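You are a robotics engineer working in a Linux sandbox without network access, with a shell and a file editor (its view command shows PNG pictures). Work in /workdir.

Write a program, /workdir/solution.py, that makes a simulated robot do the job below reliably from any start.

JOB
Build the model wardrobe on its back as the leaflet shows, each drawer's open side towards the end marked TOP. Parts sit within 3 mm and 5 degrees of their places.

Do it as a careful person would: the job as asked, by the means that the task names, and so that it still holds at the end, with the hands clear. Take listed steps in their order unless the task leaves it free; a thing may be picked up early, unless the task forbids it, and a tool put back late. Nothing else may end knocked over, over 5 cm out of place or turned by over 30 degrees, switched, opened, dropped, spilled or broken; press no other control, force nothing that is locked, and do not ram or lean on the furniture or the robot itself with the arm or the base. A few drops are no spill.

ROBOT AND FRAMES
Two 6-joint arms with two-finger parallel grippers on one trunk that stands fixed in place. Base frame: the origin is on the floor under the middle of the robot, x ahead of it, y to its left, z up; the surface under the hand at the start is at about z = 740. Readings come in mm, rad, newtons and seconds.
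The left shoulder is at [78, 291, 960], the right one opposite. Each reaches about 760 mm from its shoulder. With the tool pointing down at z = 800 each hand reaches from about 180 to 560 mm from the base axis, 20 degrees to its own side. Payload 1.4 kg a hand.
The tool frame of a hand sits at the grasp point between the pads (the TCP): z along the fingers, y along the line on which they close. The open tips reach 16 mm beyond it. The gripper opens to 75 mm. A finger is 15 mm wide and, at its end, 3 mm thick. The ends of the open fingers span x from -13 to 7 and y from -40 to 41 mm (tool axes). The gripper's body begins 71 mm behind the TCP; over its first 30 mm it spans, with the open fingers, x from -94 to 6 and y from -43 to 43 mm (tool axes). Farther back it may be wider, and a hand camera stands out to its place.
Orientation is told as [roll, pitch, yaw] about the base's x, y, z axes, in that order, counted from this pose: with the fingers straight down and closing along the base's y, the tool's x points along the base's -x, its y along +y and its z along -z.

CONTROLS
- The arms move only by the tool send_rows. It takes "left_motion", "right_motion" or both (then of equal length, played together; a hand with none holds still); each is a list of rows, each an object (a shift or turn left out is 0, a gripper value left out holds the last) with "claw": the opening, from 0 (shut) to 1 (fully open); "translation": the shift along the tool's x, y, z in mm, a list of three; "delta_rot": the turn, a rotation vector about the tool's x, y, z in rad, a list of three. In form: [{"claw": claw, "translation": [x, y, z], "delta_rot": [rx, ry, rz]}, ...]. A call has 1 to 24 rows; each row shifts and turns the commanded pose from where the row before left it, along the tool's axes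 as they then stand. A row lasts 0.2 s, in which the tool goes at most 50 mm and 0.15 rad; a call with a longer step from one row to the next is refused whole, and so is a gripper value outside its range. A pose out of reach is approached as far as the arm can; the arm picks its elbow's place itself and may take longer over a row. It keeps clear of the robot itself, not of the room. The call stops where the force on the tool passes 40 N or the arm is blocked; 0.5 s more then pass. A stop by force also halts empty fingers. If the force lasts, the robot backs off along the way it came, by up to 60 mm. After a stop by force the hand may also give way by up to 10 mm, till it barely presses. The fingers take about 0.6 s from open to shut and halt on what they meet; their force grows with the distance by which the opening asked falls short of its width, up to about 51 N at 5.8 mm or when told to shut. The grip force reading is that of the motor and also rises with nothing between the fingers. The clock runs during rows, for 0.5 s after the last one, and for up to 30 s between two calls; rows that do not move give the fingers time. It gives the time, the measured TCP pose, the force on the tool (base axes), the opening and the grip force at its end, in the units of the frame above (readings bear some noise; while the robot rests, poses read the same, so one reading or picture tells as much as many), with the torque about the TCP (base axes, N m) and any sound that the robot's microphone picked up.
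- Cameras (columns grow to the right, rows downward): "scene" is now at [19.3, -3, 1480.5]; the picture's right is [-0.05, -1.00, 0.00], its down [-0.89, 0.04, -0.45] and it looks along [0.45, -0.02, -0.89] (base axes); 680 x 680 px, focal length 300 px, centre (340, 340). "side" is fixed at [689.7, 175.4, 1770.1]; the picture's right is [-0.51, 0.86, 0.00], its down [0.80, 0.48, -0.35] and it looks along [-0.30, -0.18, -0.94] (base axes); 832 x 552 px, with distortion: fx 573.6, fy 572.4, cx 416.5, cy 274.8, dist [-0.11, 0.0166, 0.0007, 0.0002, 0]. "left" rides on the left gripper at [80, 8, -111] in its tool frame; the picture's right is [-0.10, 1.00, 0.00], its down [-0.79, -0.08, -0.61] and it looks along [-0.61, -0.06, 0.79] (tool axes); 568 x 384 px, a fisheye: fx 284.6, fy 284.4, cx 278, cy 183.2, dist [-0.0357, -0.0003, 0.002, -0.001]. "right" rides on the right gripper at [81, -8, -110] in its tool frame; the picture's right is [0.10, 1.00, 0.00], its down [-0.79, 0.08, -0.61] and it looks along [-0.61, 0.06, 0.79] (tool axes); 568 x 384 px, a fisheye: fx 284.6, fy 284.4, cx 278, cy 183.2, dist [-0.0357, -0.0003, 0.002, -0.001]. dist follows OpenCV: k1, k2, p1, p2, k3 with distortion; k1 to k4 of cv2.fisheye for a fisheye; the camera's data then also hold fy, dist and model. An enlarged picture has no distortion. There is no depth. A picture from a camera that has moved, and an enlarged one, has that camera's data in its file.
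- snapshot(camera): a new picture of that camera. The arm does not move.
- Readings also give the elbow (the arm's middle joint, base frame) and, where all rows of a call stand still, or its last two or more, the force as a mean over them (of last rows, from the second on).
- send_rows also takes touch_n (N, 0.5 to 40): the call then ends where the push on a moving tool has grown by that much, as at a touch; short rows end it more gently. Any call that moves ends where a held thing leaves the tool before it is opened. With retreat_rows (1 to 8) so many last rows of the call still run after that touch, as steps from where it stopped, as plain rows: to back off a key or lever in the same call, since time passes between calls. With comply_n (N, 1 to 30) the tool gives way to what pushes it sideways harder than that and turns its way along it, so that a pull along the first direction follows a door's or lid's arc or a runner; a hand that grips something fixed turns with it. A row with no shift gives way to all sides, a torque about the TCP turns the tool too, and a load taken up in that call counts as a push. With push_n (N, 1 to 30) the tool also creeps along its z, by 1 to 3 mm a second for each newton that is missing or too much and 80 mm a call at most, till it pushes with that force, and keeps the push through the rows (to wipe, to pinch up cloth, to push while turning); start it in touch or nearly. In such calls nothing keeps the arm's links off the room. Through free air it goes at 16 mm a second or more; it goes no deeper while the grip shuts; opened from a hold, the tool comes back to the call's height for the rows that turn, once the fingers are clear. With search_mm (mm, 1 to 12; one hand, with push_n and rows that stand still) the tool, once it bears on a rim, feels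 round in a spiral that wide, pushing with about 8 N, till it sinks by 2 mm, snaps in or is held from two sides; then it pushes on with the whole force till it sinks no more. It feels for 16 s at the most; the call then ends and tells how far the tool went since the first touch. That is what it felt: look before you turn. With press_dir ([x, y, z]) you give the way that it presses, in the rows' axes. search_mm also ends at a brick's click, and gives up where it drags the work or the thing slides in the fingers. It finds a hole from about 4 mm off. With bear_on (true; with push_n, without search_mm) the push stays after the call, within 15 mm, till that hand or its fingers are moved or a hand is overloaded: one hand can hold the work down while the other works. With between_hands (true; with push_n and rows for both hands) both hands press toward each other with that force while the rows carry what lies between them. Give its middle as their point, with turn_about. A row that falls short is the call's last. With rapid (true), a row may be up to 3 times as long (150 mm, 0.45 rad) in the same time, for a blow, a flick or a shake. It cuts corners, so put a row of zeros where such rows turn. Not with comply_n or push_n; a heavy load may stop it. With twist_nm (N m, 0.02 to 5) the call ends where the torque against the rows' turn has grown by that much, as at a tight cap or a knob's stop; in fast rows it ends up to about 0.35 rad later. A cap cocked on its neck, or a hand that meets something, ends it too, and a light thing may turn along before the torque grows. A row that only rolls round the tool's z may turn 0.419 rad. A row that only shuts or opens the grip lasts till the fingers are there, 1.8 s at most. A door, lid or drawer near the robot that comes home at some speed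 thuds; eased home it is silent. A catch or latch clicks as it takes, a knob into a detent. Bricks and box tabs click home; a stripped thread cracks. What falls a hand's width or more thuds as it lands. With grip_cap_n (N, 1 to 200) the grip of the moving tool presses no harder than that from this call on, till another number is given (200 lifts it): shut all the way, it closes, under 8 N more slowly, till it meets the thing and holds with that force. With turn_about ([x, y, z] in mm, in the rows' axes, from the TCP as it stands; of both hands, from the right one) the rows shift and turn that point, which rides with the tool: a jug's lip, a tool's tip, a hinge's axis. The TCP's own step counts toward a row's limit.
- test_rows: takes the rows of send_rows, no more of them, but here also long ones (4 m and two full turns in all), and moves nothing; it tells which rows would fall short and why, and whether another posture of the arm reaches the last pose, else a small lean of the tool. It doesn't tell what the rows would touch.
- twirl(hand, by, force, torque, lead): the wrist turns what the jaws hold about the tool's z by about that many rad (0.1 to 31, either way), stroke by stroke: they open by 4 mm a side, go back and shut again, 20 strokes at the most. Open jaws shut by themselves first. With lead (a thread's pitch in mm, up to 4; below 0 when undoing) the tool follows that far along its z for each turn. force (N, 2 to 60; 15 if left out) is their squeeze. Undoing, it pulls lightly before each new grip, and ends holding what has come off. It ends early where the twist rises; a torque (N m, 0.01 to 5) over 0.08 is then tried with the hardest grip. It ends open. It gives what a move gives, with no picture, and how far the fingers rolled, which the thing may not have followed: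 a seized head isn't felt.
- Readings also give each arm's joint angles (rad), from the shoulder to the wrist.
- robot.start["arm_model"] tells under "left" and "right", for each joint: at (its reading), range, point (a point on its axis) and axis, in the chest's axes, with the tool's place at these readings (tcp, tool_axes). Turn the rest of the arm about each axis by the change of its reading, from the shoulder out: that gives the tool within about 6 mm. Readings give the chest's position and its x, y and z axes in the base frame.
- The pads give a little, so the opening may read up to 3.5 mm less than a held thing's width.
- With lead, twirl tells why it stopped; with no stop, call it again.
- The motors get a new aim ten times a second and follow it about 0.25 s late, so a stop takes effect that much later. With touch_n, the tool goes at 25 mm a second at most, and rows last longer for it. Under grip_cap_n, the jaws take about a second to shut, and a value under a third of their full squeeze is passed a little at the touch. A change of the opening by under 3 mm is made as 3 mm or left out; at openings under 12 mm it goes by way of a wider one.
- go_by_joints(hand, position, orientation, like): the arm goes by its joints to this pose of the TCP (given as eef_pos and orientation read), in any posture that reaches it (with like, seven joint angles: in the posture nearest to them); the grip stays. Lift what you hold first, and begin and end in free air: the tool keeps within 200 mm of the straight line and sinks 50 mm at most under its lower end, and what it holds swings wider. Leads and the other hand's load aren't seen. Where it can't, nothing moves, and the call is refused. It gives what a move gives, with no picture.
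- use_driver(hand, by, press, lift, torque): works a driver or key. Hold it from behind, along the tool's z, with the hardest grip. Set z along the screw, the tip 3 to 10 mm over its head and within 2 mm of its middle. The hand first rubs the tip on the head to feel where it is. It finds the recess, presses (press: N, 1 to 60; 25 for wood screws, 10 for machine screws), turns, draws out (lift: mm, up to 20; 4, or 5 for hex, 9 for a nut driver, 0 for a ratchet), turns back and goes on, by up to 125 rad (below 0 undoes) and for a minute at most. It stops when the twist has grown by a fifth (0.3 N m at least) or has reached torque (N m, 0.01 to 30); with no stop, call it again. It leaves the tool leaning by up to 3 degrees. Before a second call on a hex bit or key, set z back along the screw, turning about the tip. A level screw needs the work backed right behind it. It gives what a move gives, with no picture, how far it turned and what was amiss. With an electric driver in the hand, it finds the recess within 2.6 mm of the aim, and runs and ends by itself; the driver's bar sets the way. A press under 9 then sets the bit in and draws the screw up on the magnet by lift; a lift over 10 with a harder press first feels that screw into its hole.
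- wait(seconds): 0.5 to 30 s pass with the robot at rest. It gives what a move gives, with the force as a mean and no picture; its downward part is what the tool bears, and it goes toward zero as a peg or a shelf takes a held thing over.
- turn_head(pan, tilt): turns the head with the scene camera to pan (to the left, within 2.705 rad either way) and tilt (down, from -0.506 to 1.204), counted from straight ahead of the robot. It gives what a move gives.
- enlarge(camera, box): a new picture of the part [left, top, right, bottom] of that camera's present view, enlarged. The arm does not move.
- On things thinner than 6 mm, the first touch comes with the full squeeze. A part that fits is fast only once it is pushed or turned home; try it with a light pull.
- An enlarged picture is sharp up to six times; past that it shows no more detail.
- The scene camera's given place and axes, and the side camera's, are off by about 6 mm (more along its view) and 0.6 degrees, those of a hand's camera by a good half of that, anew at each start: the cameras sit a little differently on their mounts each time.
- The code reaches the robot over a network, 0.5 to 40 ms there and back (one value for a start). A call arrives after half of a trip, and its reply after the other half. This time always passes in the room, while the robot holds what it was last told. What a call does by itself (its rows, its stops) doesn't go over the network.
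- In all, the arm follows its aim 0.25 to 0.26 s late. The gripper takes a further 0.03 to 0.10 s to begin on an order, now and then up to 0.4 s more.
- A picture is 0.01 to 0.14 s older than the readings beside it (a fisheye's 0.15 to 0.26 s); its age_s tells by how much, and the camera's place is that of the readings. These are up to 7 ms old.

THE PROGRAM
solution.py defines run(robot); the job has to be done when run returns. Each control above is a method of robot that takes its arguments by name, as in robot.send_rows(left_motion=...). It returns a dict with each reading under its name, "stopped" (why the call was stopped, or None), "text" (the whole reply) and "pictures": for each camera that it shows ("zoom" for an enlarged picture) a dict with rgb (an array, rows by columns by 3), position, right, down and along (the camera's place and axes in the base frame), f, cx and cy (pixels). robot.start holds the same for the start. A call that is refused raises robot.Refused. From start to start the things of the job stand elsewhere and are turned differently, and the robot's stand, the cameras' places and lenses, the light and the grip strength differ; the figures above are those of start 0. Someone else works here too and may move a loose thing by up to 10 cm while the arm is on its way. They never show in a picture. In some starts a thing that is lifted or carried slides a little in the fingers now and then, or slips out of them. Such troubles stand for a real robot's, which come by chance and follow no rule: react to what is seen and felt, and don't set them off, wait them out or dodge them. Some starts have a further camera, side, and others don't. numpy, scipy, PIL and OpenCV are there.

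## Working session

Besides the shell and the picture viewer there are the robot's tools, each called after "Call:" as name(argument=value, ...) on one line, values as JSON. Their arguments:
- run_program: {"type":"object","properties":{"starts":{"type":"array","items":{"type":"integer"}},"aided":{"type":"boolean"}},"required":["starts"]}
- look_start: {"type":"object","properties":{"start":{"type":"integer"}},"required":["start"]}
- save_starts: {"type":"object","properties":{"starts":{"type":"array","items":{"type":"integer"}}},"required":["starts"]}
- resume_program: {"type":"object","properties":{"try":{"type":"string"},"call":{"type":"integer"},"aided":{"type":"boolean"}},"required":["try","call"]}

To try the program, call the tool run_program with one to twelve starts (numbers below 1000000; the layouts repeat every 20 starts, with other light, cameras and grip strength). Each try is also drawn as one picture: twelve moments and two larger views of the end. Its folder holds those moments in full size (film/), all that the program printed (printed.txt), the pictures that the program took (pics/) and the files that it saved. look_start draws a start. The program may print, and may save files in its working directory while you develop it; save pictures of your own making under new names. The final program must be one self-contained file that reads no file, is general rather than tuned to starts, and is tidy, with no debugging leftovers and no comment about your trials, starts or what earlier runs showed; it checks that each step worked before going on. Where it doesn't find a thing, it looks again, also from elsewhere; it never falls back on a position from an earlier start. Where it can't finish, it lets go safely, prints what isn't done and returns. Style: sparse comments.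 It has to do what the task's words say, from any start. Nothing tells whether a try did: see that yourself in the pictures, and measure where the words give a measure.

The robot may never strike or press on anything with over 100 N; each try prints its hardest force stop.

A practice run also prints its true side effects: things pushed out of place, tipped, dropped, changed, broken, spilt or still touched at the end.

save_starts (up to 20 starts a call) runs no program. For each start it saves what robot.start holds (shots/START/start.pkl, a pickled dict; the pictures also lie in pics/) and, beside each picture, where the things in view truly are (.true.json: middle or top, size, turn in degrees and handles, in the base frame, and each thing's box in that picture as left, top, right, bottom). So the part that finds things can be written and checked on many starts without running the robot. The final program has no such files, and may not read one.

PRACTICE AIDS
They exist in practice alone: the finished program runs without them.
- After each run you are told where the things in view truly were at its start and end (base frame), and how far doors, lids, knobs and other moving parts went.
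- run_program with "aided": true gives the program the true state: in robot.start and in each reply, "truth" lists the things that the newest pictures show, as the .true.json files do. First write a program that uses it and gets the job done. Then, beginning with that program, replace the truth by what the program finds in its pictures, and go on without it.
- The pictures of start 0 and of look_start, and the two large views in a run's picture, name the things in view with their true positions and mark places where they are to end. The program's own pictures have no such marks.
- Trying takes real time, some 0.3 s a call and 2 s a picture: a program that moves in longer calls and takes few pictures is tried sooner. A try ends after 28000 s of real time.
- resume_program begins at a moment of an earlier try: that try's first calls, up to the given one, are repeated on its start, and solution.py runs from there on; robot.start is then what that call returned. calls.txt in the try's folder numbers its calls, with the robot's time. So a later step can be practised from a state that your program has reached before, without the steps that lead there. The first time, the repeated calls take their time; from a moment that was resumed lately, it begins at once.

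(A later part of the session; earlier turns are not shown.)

```bash
cd /workdir && wc -l src/* && ls && cat dev/build.sh && cat src/f_bench*
```

```text
   244 src/a_geom.py
   384 src/b_vision.py
   124 src/c_model.py
    84 src/d_kin.py
   265 src/e_arm.py
   414 src/f_bench.py
   325 src/g_plan.py
   700 src/h_job.py
  2540 total
dev
pics
runs
shots
solution.py
src
start0
#!/bin/bash
# usage: build.sh dev | final
cd /workdir
if [ "$1" = final ]; then cat src/*.py | grep -v '# dev$' > solution.py
else (cat src/*.py dev/devtools.py; echo "CFG=$(cat dev/cfg.json)") > solution.py; fi
python3 -c "import ast;ast.parse(open('/workdir/solution.py').read())" && wc -l solution.py


# ---------------------------------------------------------------- the bench as the cameras see it

REGION = (170, 790, -620, 520)
OFF_TABLE = Shape([box(-100, 175, -1200, 1200, TABLE - 1, TABLE)], drawn=False)
KIT = ["left rack", "right rack", "back", "stand"] + ["door"] * 2 + ["drawer"] * 3
# For each kind of thing: the turns to try, the grid's pitch and how many candidates to check.
SEARCHES = {"left rack": ((-0.4, 0.4), 4, 3), "right rack": ((-0.4, 0.4), 4, 3), "back": ((-np.pi, np.pi), 3, 3),
            "stand": ((-0.5, 0.5), 2, 3), "door": ((-np.pi, np.pi), 3, 8), "drawer": ((0, np.pi), 2, 6)}

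# How far a part strays from its expected pose as a rule, and how far to search when it isn't there.
Freedom = collections.namedtuple("Freedom", "play roam")
FIXED = Freedom(sigma((0.2, 0.2, 0.05), (0.01, 0.01, 0.05)), None)
LYING = Freedom(sigma((0.5, 0.5, 0.1), (0.02, 0.02, 0.2)), sigma((5, 5, 0.01), (0.01, 0.01, 2.5)))
IN_RACK = Freedom(sigma((2, 0.4, 0.2), (1, 0.1, 0.2)), sigma((6, 0.3, 0.1), (2, 0.05, 0.1)))
WOBBLY = Freedom(sigma((0.6, 0.4, 0.2), (1.0, 0.1, 0.2)), sigma((0.5, 0.3, 0.3), (6, 0.02, 0.1)))
FALLEN = Freedom(sigma(1, 1), sigma(3, 3))
SEATED = Freedom(sigma((0.6, 0.5, 0.25), (0.6, 0.1, 0.25)), sigma((1, 0.5, 4), (1, 1.5, 0.3)))


def gripped(local):
    """Between the pads a part can slide along them, and turn about the line on which they close."""
    shut = np.abs(local[1, :3]) > 0.7
    return Freedom(sigma(np.where(shut, 0.15, 0.5), np.where(shut, 0.4, 0.2)),
                   sigma(np.where(shut, 0.3, 4), np.where(shut, 3, 0.3)))


def leaning(angle):
    """How a board stands in its groove when it leans by this angle."""
    foot = -np.sign(angle) * THICK / 2
    slid = np.sign(angle) * max((DECK - BED) * np.tan(abs(angle)) - (GROOVE - THICK / 2), 0)
    return pose((0, foot + slid, 0), (angle, 0, 0)) @ pose((0, -foot, 0))


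class Part(Frame):
    """A body with the pose that it is expected near, and how far it may stray from that."""

    def __init__(self, name, local, parent=None):
        super().__init__(local, parent, SHAPES[name], name)
        self.length, self.width, self.height = self.shape.hull[1] - self.shape.hull[0]
        self.seat, self.freedom, self.home = local, IN_RACK if parent else LYING, (parent, local)
        self.place = self.step = None
        self.facing_seen = self.tumbled = self.over_place = False
        self.faintness, self.not_at = 0.78 if name == "rail" else 1.0, []
        self.load = [Part(kind, flat(*at), self) for kind, *at in RACKED.get(name, [])]

    def error(self):
        return twist(inv(self.place) @ self.local)

    def expected(self):
        if self.freedom is WOBBLY:
            return self.place @ leaning(self.error()[3])
        if self.freedom is LYING:
            turn = self.local[:2, :3] @ self.seat[:2, :3].T
            shift = self.local[:2, 3] - self.seat[:2, 3]
            return moved(self.seat, np.r_[shift, 0, 0, 0, np.arctan2(turn[1, 0] - turn[0, 1], np.trace(turn))])
        return self.seat

    def rest(self, parent, freedom, seat=None):
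        self.hang_on(parent)
        self.freedom, self.place = freedom, None
        self.local = self.seat = self.local if seat is None else seat

    def settle_in(self, back, place):
        self.rest(back, WOBBLY if self.name in SIDES else SEATED, place)
        self.place = place

    def seated(self, leeway=1.0):
        middle, error = (0, 0, self.height / 2), inv(self.place) @ self.local
        shift = (apply(error, middle) - middle) * [0.4 if self.name in BETWEEN else 1, 1, 1]
        turn = rotvec(error) * [self.name != "rail", 1, 1]
        return max(np.linalg.norm(shift) / (2.8 if self.name == "door" else 2.4), np.linalg.norm(turn) / (3 * DEG)) < leeway

    def inside_others(self):
        """Whether a built part's pose would have it sunk into what bears it or what lies at its ends."""
        x, _, z = np.zeros(3) if self.place is None else self.error()[:3]
        return z < -1.5 or (z < 2.5 and abs(x) > 2.5)

    def bears(self, other):
        """Whether another part sits in this one's slots."""
        ends = apply(inv(self.world), other.corners())
        return self.name in WALLS and other.step > self.step and box_distance(ends, self.shape.hull[None]).min() < 0.5

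    def flip(self, axis):
        """Turn the model over about one of its own axes."""
        middle = block(self.name)[0]
        turn = pose(middle, np.pi * np.eye(3)[axis]) @ pose(-middle)
        self.local, self.seat = self.local @ turn, self.seat @ turn

    def corners(self):
        return apply(self.world, list(itertools.product(*self.shape.hull.T)))


class Bench:
    def __init__(self, robot):
        self.robot, self.rng = robot, np.random.default_rng(0)
        self.arms = [Arm(robot, side) for side in ("left", "right")]
        self.head = Frame(np.eye(4))
        self.eye = Frame(np.eye(4), self.head)
        self.plinth = Frame(np.eye(4), shape=PLINTH)
        self.parts, self.back, self.before = [], None, None
        self.missing = [Part(name, flat(0, 0, TABLE)) for name in KIT]

    def limbs(self, *but):
        return [b for arm in self.arms if arm not in but for b in [arm.hand] + arm.links]

    def bodies(self):
        return self.parts + [self.plinth] + self.limbs()

    def obstacles(self, *but):
        return [b for b in self.parts + [self.plinth] if b not in but]

    def build_corners(self, margin=0):
        spans = (-128 - margin, 128 + margin), (-115 - margin, 115 + margin), (10, 80)
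        return apply(self.back.world, list(itertools.product(*spans)))

    def over_build(self, part):
        return (np.abs(apply(inv(self.back.world), apply(part.world, skin([part.shape.hull], 15)))[:, :2]) < (126, 113)).all(1).any()

    def face_table(self):
        self.robot.turn_head(pan=0.0, tilt=1.08)
        picture = self.robot.snapshot(camera="scene")["pictures"]["scene"]
        self.head.local = camera_pose(picture)
        self.whole = View(picture, self.eye)

    def overhead(self, points):
        """An enlarged picture from the head that shows the points."""
        uv = self.whole.project(points)
        side = int(np.clip(np.ptp(uv, axis=0).max() + 10, 114, 680))
        left, top = np.clip((uv.min(0) + uv.max(0) - side) / 2, 0, 680 - side).astype(int).tolist()
        picture = self.robot.enlarge(camera="scene", box=[left, top, left + side, top + side])["pictures"]["zoom"]
        self.head.local = camera_pose(picture)
        return View(picture, self.eye)

    def overview(self):
        return self.overhead(np.array(list(itertools.product(REGION[:2], REGION[2:], [TABLE]))))

    def tiles(self):
        ys = np.linspace(REGION[2], REGION[3], 4)
        return [self.overhead(np.array(list(itertools.product(xs, (y0 - 15, y1 + 15), (TABLE, TABLE + 70)))))
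                for xs in ((REGION[0], 560), (440, REGION[1])) for y0, y1 in zip(ys, ys[1:])]

    def in_view(self, views):
        def shows(view, part):
            uv = view.project(part.corners())
            return (uv.max(0) > 0).all() and (uv.min(0) < view.size).all()
        return [p for p in self.parts if any(shows(v, p) for v in views)]

    def adjust(self, views, loose=None, prior=None):
        """Fit all that the views show; loose widens the play of what may have moved."""
        wanted = self.in_view(views)
        spread = {p: p.freedom.play for p in wanted} | (loose or {})
        return Fit(views, wanted, self.bodies(), spread, {p: p.expected() for p in wanted} | (prior or {}))

    def hunt(self, views, frame, spread, reach=30):
        """Search for one frame by the edges that move with it."""
        wanted = [p for p in self.in_view(views) if any((frame in p.chain()) != (frame in v.frame.chain()) for v in views)]
        search(views, wanted, self.bodies(), {frame: spread}, self.rng, reach)

    def improve(self, fit, views, frame, spread, loose, prior, coarse=False):
        """Search for a frame, and keep the new fit if clearly more edges agree with it."""
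        before = {f: f.local for f in fit.frames + [frame]}
        if coarse:
            self.hunt([v.halved() for v in views], frame, spread, 45)
        self.hunt(views, frame, spread / (3 if coarse else 1), 40)
        trial = self.adjust(views, loose | {frame: spread / 2}, prior | {frame: frame.local})
        dev.log("      improve", frame.name, fit.worth(), trial.worth(), offset(before[frame], frame.local) * [1, 1, 1, 57, 57, 57])  # dev
        if trial.worth() > fit.worth() + 12 and not (isinstance(frame, Part) and frame.inside_others()):
            if isinstance(frame, Part) and frame.freedom is not LYING and frame.freedom is not WOBBLY:
                frame.seat = frame.local
            prior[frame] = frame.expected() if isinstance(frame, Part) else frame.local
            return trial
        for f, T in before.items():
            f.local = T
        return fit

    def review(self, fit, views, loose, prior, suspects=(), trusted=BETWEEN + ("door",)):
        """Search for the suspects, and for parts that don't show where they are expected, bar trusted built ones."""
        for part in sorted(self.in_view(views), key=lambda p: len(p.chain())):
            share, found = fit.support(part)
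            doubtful = share < (0.6 if part.freedom is SEATED else 0.8) and fit.tried(part) - found > 14
            doubtful &= part.place is None or part.name not in trusted
            if part.freedom.roam is not None and (part in suspects or doubtful):
                fit = self.improve(fit, views, part, part.freedom.roam, loose, prior)
        return fit

    def observe(self, arm, points, suspects=(), learn=False):
        """Look with the head and the hand, and bring the hand and all that is in view up to date."""
        dev.before(self, arm, points, suspects, learn)  # dev
        views = top, own = self.overhead(points), arm.view()
        guess = arm.hand.local
        doubt = np.repeat(np.linalg.norm(arm.drift.predict(arm.read)[1].reshape(2, 3), axis=1) / 1.4, 3)
        loose, prior = {arm.hand: doubt * 1.5 if learn else sigma(1.2, 0.35)}, {arm.hand: guess}
        helpers = [a for a in self.arms if a is not arm and a.held and not a.parked]
        loose |= {a.hand: sigma(1.5, 0.4) for a in helpers}
        if doubt[0] > 3:
            self.hunt([own.halved()], arm.hand, doubt * 0.7, 45)
        if learn:
            self.hunt([own], arm.hand, sigma(1.8, 0.5))
        fit = self.adjust(views, loose, prior)
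        if fit.support(view=own)[0] < 0.7:
            fit = self.improve(fit, views, arm.hand, sigma(1.8, 0.5), loose, prior)
        fit = self.review(fit, views, loose, prior, suspects)
        if fit.support(view=own)[0] < 0.6:
            fit = self.review(self.improve(fit, views, arm.hand, np.maximum(doubt, sigma(5, 1.5)), loose, prior, True), views, loose, prior)
        share, found = fit.support(view=own)
        dev.observed(self, arm, fit, top, own, guess)  # dev
        if share < 0.55 or found < 25:
            arm.hand.local = guess
            raise Trouble("the hand camera's picture doesn't match the bench")
        if arm.held and np.abs(twist(inv(arm.held.seat) @ arm.held.local) / arm.held.freedom.play).max() > 2.5:
            arm.held.seat = arm.held.local
        arm.sighted(learn)
        for helper in helpers:
            helper.sighted(False)
        return fit

    def calibrate(self, arm):
        """Find where the camera sits on the hand, by the open fingers in its picture."""
        tips, mount = Frame(np.eye(4), arm.hand, FINGERTIPS), arm.eye.local
        view = arm.view()
        search([view], [tips], [tips], {arm.eye: sigma(2.5, 0.3)}, self.rng)
        fit = Fit([view], [tips], [tips], {arm.eye: sigma(3, 0.35)}, {arm.eye: mount})
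        arm.calibrated = fit.support()[0] > 0.6
        dev.log("mount", arm.side, fit.support(), offset(mount, arm.eye.local))  # dev
        if not arm.calibrated:
            arm.eye.local = mount

    def tint(self, views, part, points):
        """How yellow the part looks at some points of its own."""
        points, values = apply(part.world, points), []
        for view in views:
            uv = view.project(points)
            uv = uv[view.inside(uv) & ~hidden(view.frame.world[:3, 3], points, self.bodies())]
            _, green, blue = view.picture["rgb"][tuple(uv.round().astype(int).T[::-1])].astype(float).T
            values.extend((green - blue) / (green + blue + 1))
        return np.median(values) if values else np.nan

    def has_handle(self, views, part):
        """Whether a brass handle stands where the model has it; glare may bleach its top."""
        top = part.height - HANDLES[part.name]
        y, reach = (-14.65, 22) if part.name == "door" else (0, 13)
        xs = np.linspace(-reach, reach, 7)
        face = [(x * 2.4, dy, top) for x in xs[[0, 1, 5, 6]] for dy in (-10, 0, 10)]
        crown = [(x, y + dy, part.height) for x in xs for dy in (-1.5, 1.5)]
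        flanks = [(x, y + dy, top + dz) for x in xs for dy in (-3.9, 3.9) for dz in (6, 9)]
        return any(self.tint(views, part, handle) > self.tint(views, part, face) + 0.06 for handle in (crown, flanks))

    def shows(self, fit, views, part, share, whole=False):
        support, found = fit.support(None if whole else part)
        return support > share * part.faintness and found > 20 and (part.name not in HANDLES or self.has_handle(views, part))

    def discover(self, views, root):
        """Put root where the views show it, at its present height and tilt, with all that hangs on it."""
        yaws, cell, tries = SEARCHES[root.name]
        group = [p for p in self.parts if root in p.chain()]
        others = [b for b in self.bodies() if b not in group]
        kept, best = root.local, None
        tall = root.name.endswith("rack")
        for T in Survey(views, REGION, others, cell).spot(root, group[tall:], tries, yaws):
            root.local = T
            spread = {root: sigma((3, 3, 0.3 if self.back else 4), (0.3, 0.3, 1.5))}
            search(views, group, self.bodies(), spread, self.rng, 14)
            fit = Fit(views, group, self.bodies(), spread)
            if self.shows(fit, views, root, best[0] if best else 0.55 if root.step is None else 0.8, True):
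                best = fit.support()[0], root.local
        root.local = best[1] if best else kept
        dev.log("discover", root.name, best and best[0], root.local[:3, 3], heading(root.local) / DEG)  # dev
        return best is not None

    def is_near(self, views, part, spread):
        """Whether the views show the part about where it is put."""
        self.hunt(views, part, spread, 45)
        if part.freedom is not LYING and part.freedom is not WOBBLY:
            part.seat = part.local
        fit = self.adjust(views, {part: spread})
        dev.log("near?", part.name, fit.support(part), part.local[:3, 3])  # dev
        return self.shows(fit, views, part, 0.78)

    def find(self, views, part):
        """Look for a thing in its rack, in its place in the build, and standing on the table."""
        for along in (3, 0.3) if part.home[0] else ():
            part.rest(part.home[0], IN_RACK, part.home[1])
            if self.is_near(views, part, IN_RACK.roam * [along, 1, 1, 1, 1, 1]):
                return True
        if part.over_place:
            part.settle_in(self.back, STEPS[part.step][1])
            if self.is_near(views, part, part.freedom.roam):
                return True
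            part.over_place = False
        part.rest(None, LYING, flat(0, 0, TABLE))
        return part.name in KIT and self.discover(views, part)

    def lose(self, part):
        self.parts.remove(part)
        self.missing.append(part)
        part.facing_seen = False

    def dropped(self):
        return [p for p in self.missing if p.step is not None]

    def remember(self):
        """Keep a picture of the table, to tell later where a dropped part has landed."""
        self.before = self.overview(), {p: Frame(p.world, shape=p.shape) for p in self.parts}

    def rummage(self, part):
        picture, places = self.before
        unsure = [places[p] for p in places if p is part] + self.limbs()
        ruled_out = part.not_at + [self.plinth, Frame(np.eye(4), shape=OFF_TABLE)]
        return Rummage(picture, self.overview(), unsure, ruled_out, block(part.name)[1], self.rng)

    def lay(self, part, T):
        """Put a fallen part with the middle of its block at a pose."""
        roll = np.arctan2(-T[2, 1], T[2, 2]) * (part.name == "rail")
        part.rest(None, FALLEN, T @ pose(r=(roll, 0, 0)) @ pose(-block(part.name)[0]))

    def turn_over(self, views, part):
        """Flip the part's model if it clearly fits better so, or as well and upright; gives the fit and whether it did."""
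        start, tries = (part.local, part.seat), []
        for axis in (None, 0, 1, 2):
            part.local, part.seat = start
            if axis is not None:
                part.flip(axis)
            fit = Fit(views, [part], self.bodies(), {part: part.freedom.play})
            upright = 4 * part.world[2, 2] * (part.name in REVERSIBLE)
            handle = 40 * (part.name in HANDLES and self.has_handle(views, part))
            tries.append((fit.worth() + upright + handle + 6 * (axis is None), fit, axis, part.local, part.seat))
        dev.log("flips", part.name, [round(t[0]) for t in tries])  # dev
        _, fit, axis, part.local, part.seat = max(tries, key=lambda t: t[0])
        return fit, axis is not None

    def identify(self, views, part, guesses):
        """Take the guess that the views bear out best, and tell whether they do so well."""
        tries = []
        for T in guesses:
            self.lay(part, T)
            search(views, [part], self.bodies(), {part: sigma(1.5, 1.5)}, self.rng, 14)
            tries.append((self.turn_over(views, part)[0], part.local))
        fit, T = max(tries, key=lambda t: t[0].worth())
        part.rest(None, FALLEN, T)
        dev.log("identify", part.name, *["%.2f/%d" % fit.support(view=v) for v in views], twist(T) * [1, 1, 1, 57.3, 57.3, 57.3])  # dev
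        [dev.shown(fit, v, k) for k, v in enumerate(views)]  # dev
        return all(fit.support(view=v)[0] > 0.6 * part.faintness and fit.support(view=v)[1] > 15 for v in views)

    def confirm(self, part):
        """Count a loose part as lost unless the head sees it where it should be."""
        views = [self.overhead(part.corners())]
        if not self.shows(self.review(self.adjust(views), views, {}, {}, [part]), views, part, 0.7):
            self.lose(part)

    def take_stock(self, views):
        """Look in the views for every thing that is missing."""
        queue = list(self.missing)
        for part in queue:
            self.parts += [part] + part.load
            if not self.find(views, part):
                del self.parts[-1 - len(part.load):]
                continue
            self.missing.remove(part)
            if part.name == "back":
                self.back = part
                roots = {p: sigma((20, 20, 0.01), (0.002, 0.002, 5)) for p in self.parts if p.parent is None}
                self.adjust(views, roots | {self.eye: sigma(6, 0.6)})
                queue += [p for p in self.missing if p.name.endswith("rack")]
            if part.name == "drawer" and part.place is None:
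                self.tell_facing(views, part)
        self.adjust(views)
        for part in self.parts:
            if part.name in RACKED:
                part.rest(None, FIXED, part.expected())

    def find_build(self):
        """Bring the back panel's pose up to date; tells whether the head sees it."""
        views = [self.overhead(self.build_corners(25))]
        for spread in (1, 3, 10):
            self.hunt(views, self.back, sigma((spread, spread, 0.01), (0.01, 0.01, spread / 3)), 45)
            fit = self.adjust(views, {self.back: sigma((10, 10, 0.05), (0.02, 0.02, 3))})
            if fit.support(self.back)[0] > 0.75:
                return True
        return self.discover(self.tiles(), self.back)

    def check_build(self, newest):
        """Bring the built parts up to date from the head's view, and return those that are there."""
        views = [self.overhead(self.build_corners())]
        placed = [p for p in self.parts if p.place is not None]
        for part in placed:
            part.seat = part.seat if part is newest else part.place
            part.local = part.expected()
        fit = self.review(self.adjust(views), views, {}, {}, [p for p in placed if p.name in SIDES], ["rail"])
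        dev.shown(fit, views[0])  # dev
        dev.log("built", *["%.2f/%d" % fit.support(p) for p in placed])  # dev
        for part in placed:
            if fit.support(part)[0] < 0.35 and fit.tried(part) > 30:
                dev.log("GONE", part.name)  # dev
                self.lose(part)
        return [p for p in placed if p in self.parts]

    def tell_facing(self, views, drawer):
        """Turn a drawer's model so that it opens where the views show a dark inside; tells whether they settle it."""
        others = [b for b in self.bodies() if b is not drawer]
        for view, side in itertools.product(views, (1, -1)):
            eye = view.frame.world[:3, 3]
            points = apply(drawer.world, list(itertools.product(np.linspace(-30, 30, 13), [side * 18.3], np.linspace(8, 48, 8))))
            uv = view.project(points)
            uv = uv[view.inside(uv) & ~hidden(eye, points, others)]
            if side * unit(eye - points.mean(0)) @ drawer.world[:3, 1] > 0.22 and len(uv) > 0.8 * len(points):
                dark, light = np.percentile(view.colours(uv).mean(1), (8, 92))
                dev.log("facing", side, dark / light)  # dev
                if not 0.57 < dark / light < 0.73:
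                    if (dark / light < 0.65) != (side > 0):
                        drawer.flip(2)
                    return Fit(views, [drawer], self.bodies(), {drawer: drawer.freedom.play}).support()[0] > 0.7
        return False
```

```bash
cd /workdir && cat src/d_kin* src/e_arm*
```

```text
# ---------------------------------------------------------------- arms

DOWN = np.diag([-1.0, 1.0, -1.0, 1.0])
JOINTS = [0, 1, 3, 4, 5, 6]


def tool_pose(reading, side):
    T = np.eye(4)
    T[:3, :3] = Rotation.from_euler("xyz", reading[side + "_orientation"]).as_matrix()
    T[:3, 3] = reading[side + "_eef_pos"]
    return T @ DOWN


class Linkage:
    """Closed-form kinematics. Its angles are: swing, shoulder, elbow, wrist pitch, wrist side and roll."""

    def __init__(self, start, side):
        model = start["arm_model"][side]
        point = np.array(model["point"])[JOINTS] + start["chest position"]
        axis = np.array(model["axis"])[JOINTS]
        tool = np.eye(4)
        tool[:3, :3] = Rotation.from_matrix(np.array(model["tool_axes"]).T).as_matrix()
        tool[:3, 3] = np.array(model["tcp"]) + start["chest position"]
        wrist = point[5] + axis[5] * ((point[4] - point[5]) @ axis[5])
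        self.base = np.r_[point[0, :2], point[1, 2]]
        self.step = np.linalg.norm(point[1] - self.base)
        self.upper, self.fore, self.drop = np.linalg.norm(np.diff([*point[1:4], wrist], axis=0), axis=1)
        self.wrist = apply(inv(tool), wrist)
        at = self.angles(tool)
        sign = np.sign(np.sum(self.jacobian(at)[3:].T * axis, axis=1))
        span = np.array(model["range"])[JOINTS] - np.array(model["at"])[JOINTS, None]
        self.limits = np.sort(at[:, None] + sign[:, None] * span, axis=1)
        self.limits[2, 0] = 0.0

    def angles(self, T):
        """The joint angles of a tool pose; an elbow angle below 0 tells how far it is out of reach."""
        w = T[:3, :3] @ self.wrist + T[:3, 3] - self.base
        swing = np.arctan2(w[1], w[0])
        c, s = np.cos(swing), np.sin(swing)
        M = np.array([[c, s, 0], [-s, c, 0], [0, 0, 1]]) @ T[:3, :3] @ DOWN[:3, :3]
        pitch, side, roll = np.arctan2(M[0, 2], M[2, 2]), -np.arcsin(M[1, 2]), np.arctan2(M[1, 0], M[1, 1])
        r = np.hypot(w[0], w[1]) - self.step + self.drop * np.sin(pitch)
        h = w[2] + self.drop * np.cos(pitch)
        bend = (r * r + h * h - self.upper ** 2 - self.fore ** 2) / (2 * self.upper * self.fore)
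        elbow = np.arccos(max(bend, -1)) if bend < 1 else 1 - bend
        shoulder = -np.arctan2(h, r) - np.arctan2(self.fore * np.sin(elbow), self.upper + self.fore * np.cos(elbow))
        return np.array([swing, shoulder, elbow, pitch - shoulder - elbow, side, roll])

    def frames(self, q):
        out = [flat(*self.base, q[0])]
        for reach, turn in (((self.step, 0, 0), (0, q[1], 0)), ((self.upper, 0, 0), (0, q[2], 0)),
                            ((self.fore, 0, 0), (0, q[3], 0)), ((0, 0, -self.drop), (q[4], 0, 0)),
                            ((0, 0, 0), (0, 0, q[5]))):
            out.append(out[-1] @ pose(reach, turn))
        return out + [out[-1] @ DOWN @ pose(-self.wrist)]

    def tool(self, q):
        return self.frames(q)[-1]

    def jacobian(self, q):
        *joints, tool = self.frames(q)
        axes = np.array([F[:3, k] for F, k in zip(joints, (2, 1, 1, 1, 0, 2))])
        return np.r_[np.cross(axes, [tool[:3, 3] - F[:3, 3] for F in joints]).T, axes.T]

    def admit(self, T):
        """The nearest pose within the joints' limits; it gives in turn rather than in place."""
        q, weigh = self.angles(T), 1 / sigma(1, 1)
        low, high = self.limits[:, 0] + [0.03, 0.03, 0.15, 0.03, 0.03, 0.03], self.limits[:, 1] - 0.03
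        if ((low <= q) & (q <= high)).all():
            return T
        for _ in range(5):
            q = np.clip(q, low, high)
            slopes = weigh[:, None] * self.jacobian(q) * ((low < q) & (q < high))
            q = q + np.clip(np.linalg.lstsq(slopes, weigh * offset(self.tool(q), T), rcond=None)[0], -0.15, 0.15)
        return self.tool(np.clip(q, low, high))

    def room(self, T):
        """How many radians the tightest joint has left at a pose."""
        q = self.angles(T)
        left = np.minimum(q - self.limits[:, 0], self.limits[:, 1] - q)
        left[2] -= 0.3
        return left.min()


class Trouble(Exception):
    """A step did not go as meant."""


class OutOfReach(Trouble):
    """An arm fell short of a pose."""


# A search or a fit that comes up empty is a setback like any other.
SETBACKS = (Trouble, ValueError, IndexError)


class Drift:
    """Gaussian process for how the true tool pose departs from the motors' reading."""

    NOISE = np.diag(sigma(0.8, 0.17) ** 2)

    def __init__(self, linkage):
        self.linkage, self.marks, self.errors = linkage, [], []

    def describe(self, T):
        q = self.linkage.angles(T)
        J = self.linkage.jacobian(q)
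        weight = T[:3, :3] @ [-35, 0, -110]
        levers = J[2] + np.cross(J[3:].T, weight)[:, 2]
        sag = -J * levers * [0, 1 / 400, 1 / 300, 1 / 100, 1 / 100, 1 / 100] * DEG
        world = np.eye(6)
        world[:3, 3:] = np.cross(np.eye(3), T[:3, 3] - [0, 0, 1480]).T
        tool = np.kron(np.eye(2), T[:3, :3])
        return q, J * 0.4 * DEG, np.c_[J * 1.3 * DEG, 1.5 * sag, world * sigma(6, 0.5), tool * sigma(1.5, 0.4)]

    @staticmethod
    def kernel(marks, others):
        q, J, F = map(np.array, zip(*marks))
        p, K, G = map(np.array, zip(*others))
        near = np.exp(-0.5 * (((q[:, None] - p) / [0.6, 0.6, 0.6, 0.6, 0.6, 1.2]) ** 2).sum(2))
        return np.vstack(F) @ np.vstack(G).T + np.vstack(J) @ np.vstack(K).T * np.kron(near, np.ones((6, 6)))

    def learn(self, read, true):
        mark = self.describe(read)
        keep = [k for k, old in enumerate(self.marks) if np.abs(old[0] - mark[0]).max() > 0.12][-60:]
        self.marks = [self.marks[k] for k in keep] + [mark]
        self.errors = [self.errors[k] for k in keep] + [offset(read, true)]
        self.inverse = np.linalg.inv(self.kernel(self.marks, self.marks) + np.kron(np.eye(len(self.marks)), self.NOISE))

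    def predict(self, read):
        """The expected error and its standard deviations."""
        mark = [self.describe(read)]
        mean, cov = np.zeros(6), self.kernel(mark, mark) + self.NOISE
        if self.marks:
            link = self.kernel(mark, self.marks)
            gain = link @ self.inverse
            mean, cov = gain @ np.concatenate(self.errors), cov - gain @ link.T
        return mean, np.sqrt(np.diag(cov))


# How far each joint jumps when it breaks away from friction.
JUMP = np.array([1.0, 3, 5, 6, 3, 3]) * 1e-3


class Lag:
    """Kalman filter for how far each joint trails its command: a friction band and a sag."""

    NOISE = (np.array([1.2, 3.5, 5, 5, 2.5, 2.5]) * 1e-3) ** 2
    SPREAD = (np.array([(0.7, 1), (3, 4), (3.5, 6), (2, 5), (1.5, 3.5), (1.5, 1.5)]) * 1e-3) ** 2
    USUAL = np.array([(2.8, 0), (12.7, -1.5), (6, -2.5), (4, 0), (5.4, 0), (4.5, 0)]) * 1e-3

    def __init__(self):
        self.mean, self.cov = self.USUAL.copy(), self.SPREAD[:, None] * np.eye(2)

    def fade(self, step):
        keep = 0.995 * np.exp(-np.linalg.norm(step[1:5]))
        self.mean = self.USUAL + keep * (self.mean - self.USUAL)
        self.cov = keep ** 2 * self.cov + (1 - keep ** 2) * self.SPREAD[:, None] * np.eye(2)

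    def learn(self, step, lag):
        for j in np.flatnonzero(np.abs(step) > 0.8 * JUMP + 0.8e-3):
            h = np.array([np.sign(step[j]), 1.0])
            gain = self.cov[j] @ h / (h @ self.cov[j] @ h + self.NOISE[j])
            self.mean[j] += gain * np.clip(lag[j] - h @ self.mean[j], -0.015, 0.015)
            self.cov[j] -= np.outer(gain, h @ self.cov[j])
        self.mean = np.clip(self.mean, [0, -0.015], [0.02, 0.015])

    def lead(self, way):
        return self.mean[:, 0] * way + self.mean[:, 1]


def fewest_joints(slopes, miss):
    """The step that best takes out a miss, given that each joint that moves adds its own jump."""
    noise, best = (slopes ** 2).sum(0) * JUMP ** 2 / 2, None
    for use in np.array(list(itertools.product((0, 1), repeat=6)))[1:]:
        A = slopes * use
        step = np.linalg.solve(A.T @ A + np.eye(6) / 0.015 ** 2, A.T @ miss) * use
        cost = ((A @ step - miss) ** 2).sum() + noise @ use + step @ step / 0.015 ** 2
        if best is None or cost < best[0]:
            best = cost, step
    return np.clip(best[1], -0.03, 0.03)


class Arm:
    """One arm, moved by the poses that its tool is truly to take."""

    def __init__(self, robot, side):
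        self.robot, self.side = robot, side
        self.linkage = linkage = Linkage(robot.start, side)
        self.drift, self.lag = Drift(linkage), Lag()
        self.command = tool_pose(robot.start, side)
        self.hand = Frame(self.command)
        self.eye = Frame(inv(self.command) @ camera_pose(robot.start["pictures"][side]), self.hand)
        self.links = [Frame(np.eye(4), shape=Shape(boxes, drawn=False)) for _, boxes in LINKS]
        self.sighting = self.command, np.zeros(6)
        self.held, self.held_width, self.shut = None, 0.0, False
        self.calibrated = self.warm = self.parked = self.adrift = False
        self.note(robot.start)

    def note(self, reply):
        self.read, self.gap = tool_pose(reply, self.side), reply[self.side + "_finger_gap"]
        self.force = np.array(reply[self.side + "_ft_force"])
        self.hand.local, self.hand.shape = self.truth(self.read), hand_shape(round(self.gap))
        for link, (bend, _), T in zip(self.links, LINKS, self.linkage.frames(self.linkage.angles(self.hand.local))[1:]):
            link.local = T @ bend

    def truth(self, read):
        where, rest = self.sighting
        away = np.linalg.norm(offset(where, read) / sigma(80, 30))
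        return moved(read, self.drift.predict(read)[0] + rest * np.exp(-away ** 2))

    def motor(self, true):
        read = true
        for _ in range(3):
            read = moved(read, offset(self.truth(read), true))
        return read

    def sighted(self, learn):
        """Take the hand's present pose as seen by its camera."""
        if learn:
            self.drift.learn(self.read, self.hand.local)
        self.sighting = self.read, offset(self.read, self.hand.local) - self.drift.predict(self.read)[0]

    def send(self, poses, gap=None, rest=2):
        rows, commands = [], [self.command]
        if any(self.linkage.room(T) < -0.6 for T in poses):
            raise OutOfReach(f"the {self.side} arm can't go that way")
        for T in map(self.linkage.admit, poses):
            count = int(np.linalg.norm(offset(commands[-1], T).reshape(2, 3) / [[45], [0.13]], axis=1).max()) + 1
            for left in range(count, 0, -1):
                step = twist(inv(commands[-1]) @ blend(commands[-1], T, 1 / left))
                shift, turn = step[:3].round(1), step[3:].round(3)
                commands.append(commands[-1] @ pose(shift, turn))
                rows.append({"translation": shift.tolist(), "delta_rot": turn.tolist()})
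        rows += [{"translation": [0, 0, 0]} for _ in range(rest)]
        if gap is not None:
            rows[0]["claw"], self.shut = gap / OPEN, gap == 0
        for k in range(0, len(rows), 24):
            try:
                reply = self.robot.send_rows(**{self.side + "_motion": rows[k:k + 24]})
            except self.robot.Refused as refusal:
                raise Trouble(f"the {self.side} arm's move was refused: {refusal}") from refusal
            self.note(reply)
            short = "out of reach" in reply["text"]
            self.command = self.read if reply["stopped"] or short else commands[:k + 25][-1]
            self.adrift |= short
            if reply["stopped"]:
                raise Trouble(f"the {self.side} arm {reply['stopped']}")
            if short:
                self.anchor(reply)
                raise OutOfReach(f"the {self.side} arm fell short")
        if self.adrift:
            self.anchor(reply)

    def anchor(self, reply):
        """A row that falls short leaves the commanded pose unknown: command the present one."""
        position, orientation, joints = (list(reply[self.side + key]) for key in ("_eef_pos", "_orientation", "_joint angles"))
        with contextlib.suppress(self.robot.Refused):
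            after = self.robot.go_by_joints(hand=self.side, position=position, orientation=orientation, like=joints)
            self.command, self.adrift = self.read, False
            self.note(after)
        dev.log("ANCHOR", self.adrift, offset(self.command, self.read), [l for l in reply["text"].splitlines() if "reach" in l])  # dev

    def grasps(self):
        return self.gap > max(self.held_width - 4.5, 1.0)

    def grip(self, gap):
        self.send([], gap, rest=5)

    def led(self, T, lead):
        return moved(T, self.linkage.jacobian(self.linkage.angles(T)) @ lead)

    def drive(self, poses, free, rest=2):
        """Send poses and tell how far the joints went; in free air that shows how they trail."""
        before = self.linkage.angles(self.read)
        self.send(poses, rest=rest)
        if self.held and not self.grasps():
            raise Trouble(f"the {self.held.name} slipped from the fingers")
        after = self.linkage.angles(self.read)
        self.lag.fade(after - before)
        if free:
            self.lag.learn(after - before, self.linkage.angles(self.command) - after)
        return after - before

    def aim(self, true):
        """The reading for a true pose, and the lead with which friction leaves the joints there."""
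        target = self.motor(true)
        if self.linkage.room(target) < -0.2:
            raise OutOfReach(f"the {self.side} arm can't reach that far")
        way = (self.linkage.angles(target) - self.linkage.angles(self.read)) / 1.2e-3
        return target, self.lag.lead(np.clip(way, -1, 1))

    def line(self, true, pace=12.0, free=True, ahead=0):
        """Go straight to a pose, at about pace millimetres a row; ahead shifts the start, to keep up a push."""
        target, lead = self.aim(true)
        self.drive([self.led(T, lead) for T in straight(shifted(self.read, ahead), target, pace)], free)
        dev.moved(self, target)  # dev

    def slide(self, true, pace):
        """Go to a pose without easing the push on what the tool touches."""
        self.drive(straight(self.command, self.led(*self.aim(true)), pace), False)

    def trim(self, true, weigh, free=True, rounds=7):
        """Nudge a few joints at a time until the reading's errors, as weigh scales them, are under 1."""
        target, stuck = self.motor(true), np.zeros(6)
        for _ in range(rounds):
            miss = weigh @ offset(self.read, target)
            if np.abs(miss).max() < 1:
                break
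            now, command = self.linkage.angles(self.read), self.linkage.angles(self.command)
            J = self.linkage.jacobian(now)
            step = fewest_joints(weigh @ J, miss)
            way = np.sign(step)
            lead = step + self.lag.lead(way)
            lead = np.where(way * stuck > 0, way * np.maximum(way * lead, way * (command - now) + 0.8 * JUMP), lead)
            change = np.clip(now + lead - command, -0.05, 0.05) * (free | (way != 0))
            went = self.drive([moved(self.command, J @ change)], free, rest=1)
            stuck = way * (went * way < 0.8 * JUMP + 0.8e-3)
        dev.moved(self, target)  # dev

    def follow(self, path):
        first, last = offset(path[0], self.read), offset(path[-1], self.motor(path[-1]))
        poses = [moved(T, first + s * (last - first)) for T, s in zip(path, np.linspace(0, 1, len(path)))]
        self.drive(poses[1:], False, rest=3)

    def relax(self):
        self.send([self.led(self.read, self.lag.lead(0))])

    def view(self, wide=False):
        reply = self.robot.enlarge(camera=self.side, box=[70, 0, 490, 330] if wide else [110, 0, 450, 280])
        return View(reply["pictures"]["zoom"], self.eye)


def ease(count):
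    s = np.arange(1, count + 1) / count
    return (s + s * s * (3 - 2 * s)) / 2


def straight(A, B, pace=22.0):
    return [blend(A, B, s) for s in ease(int(np.linalg.norm(offset(A, B) * np.repeat([1, 150], 3)) / pace) + 1)]


def within_reach(arm, T, room=0.08):
    """The pose, drawn toward the shoulder if it is too far out."""
    inward = (arm.linkage.base - T[:3, 3]) * [1, 1, 0]
    nearer = (shifted(T, inward * s) for s in np.linspace(0, 0.4, 41))
    return next((S for S in nearer if arm.linkage.room(S) > room), T)
```

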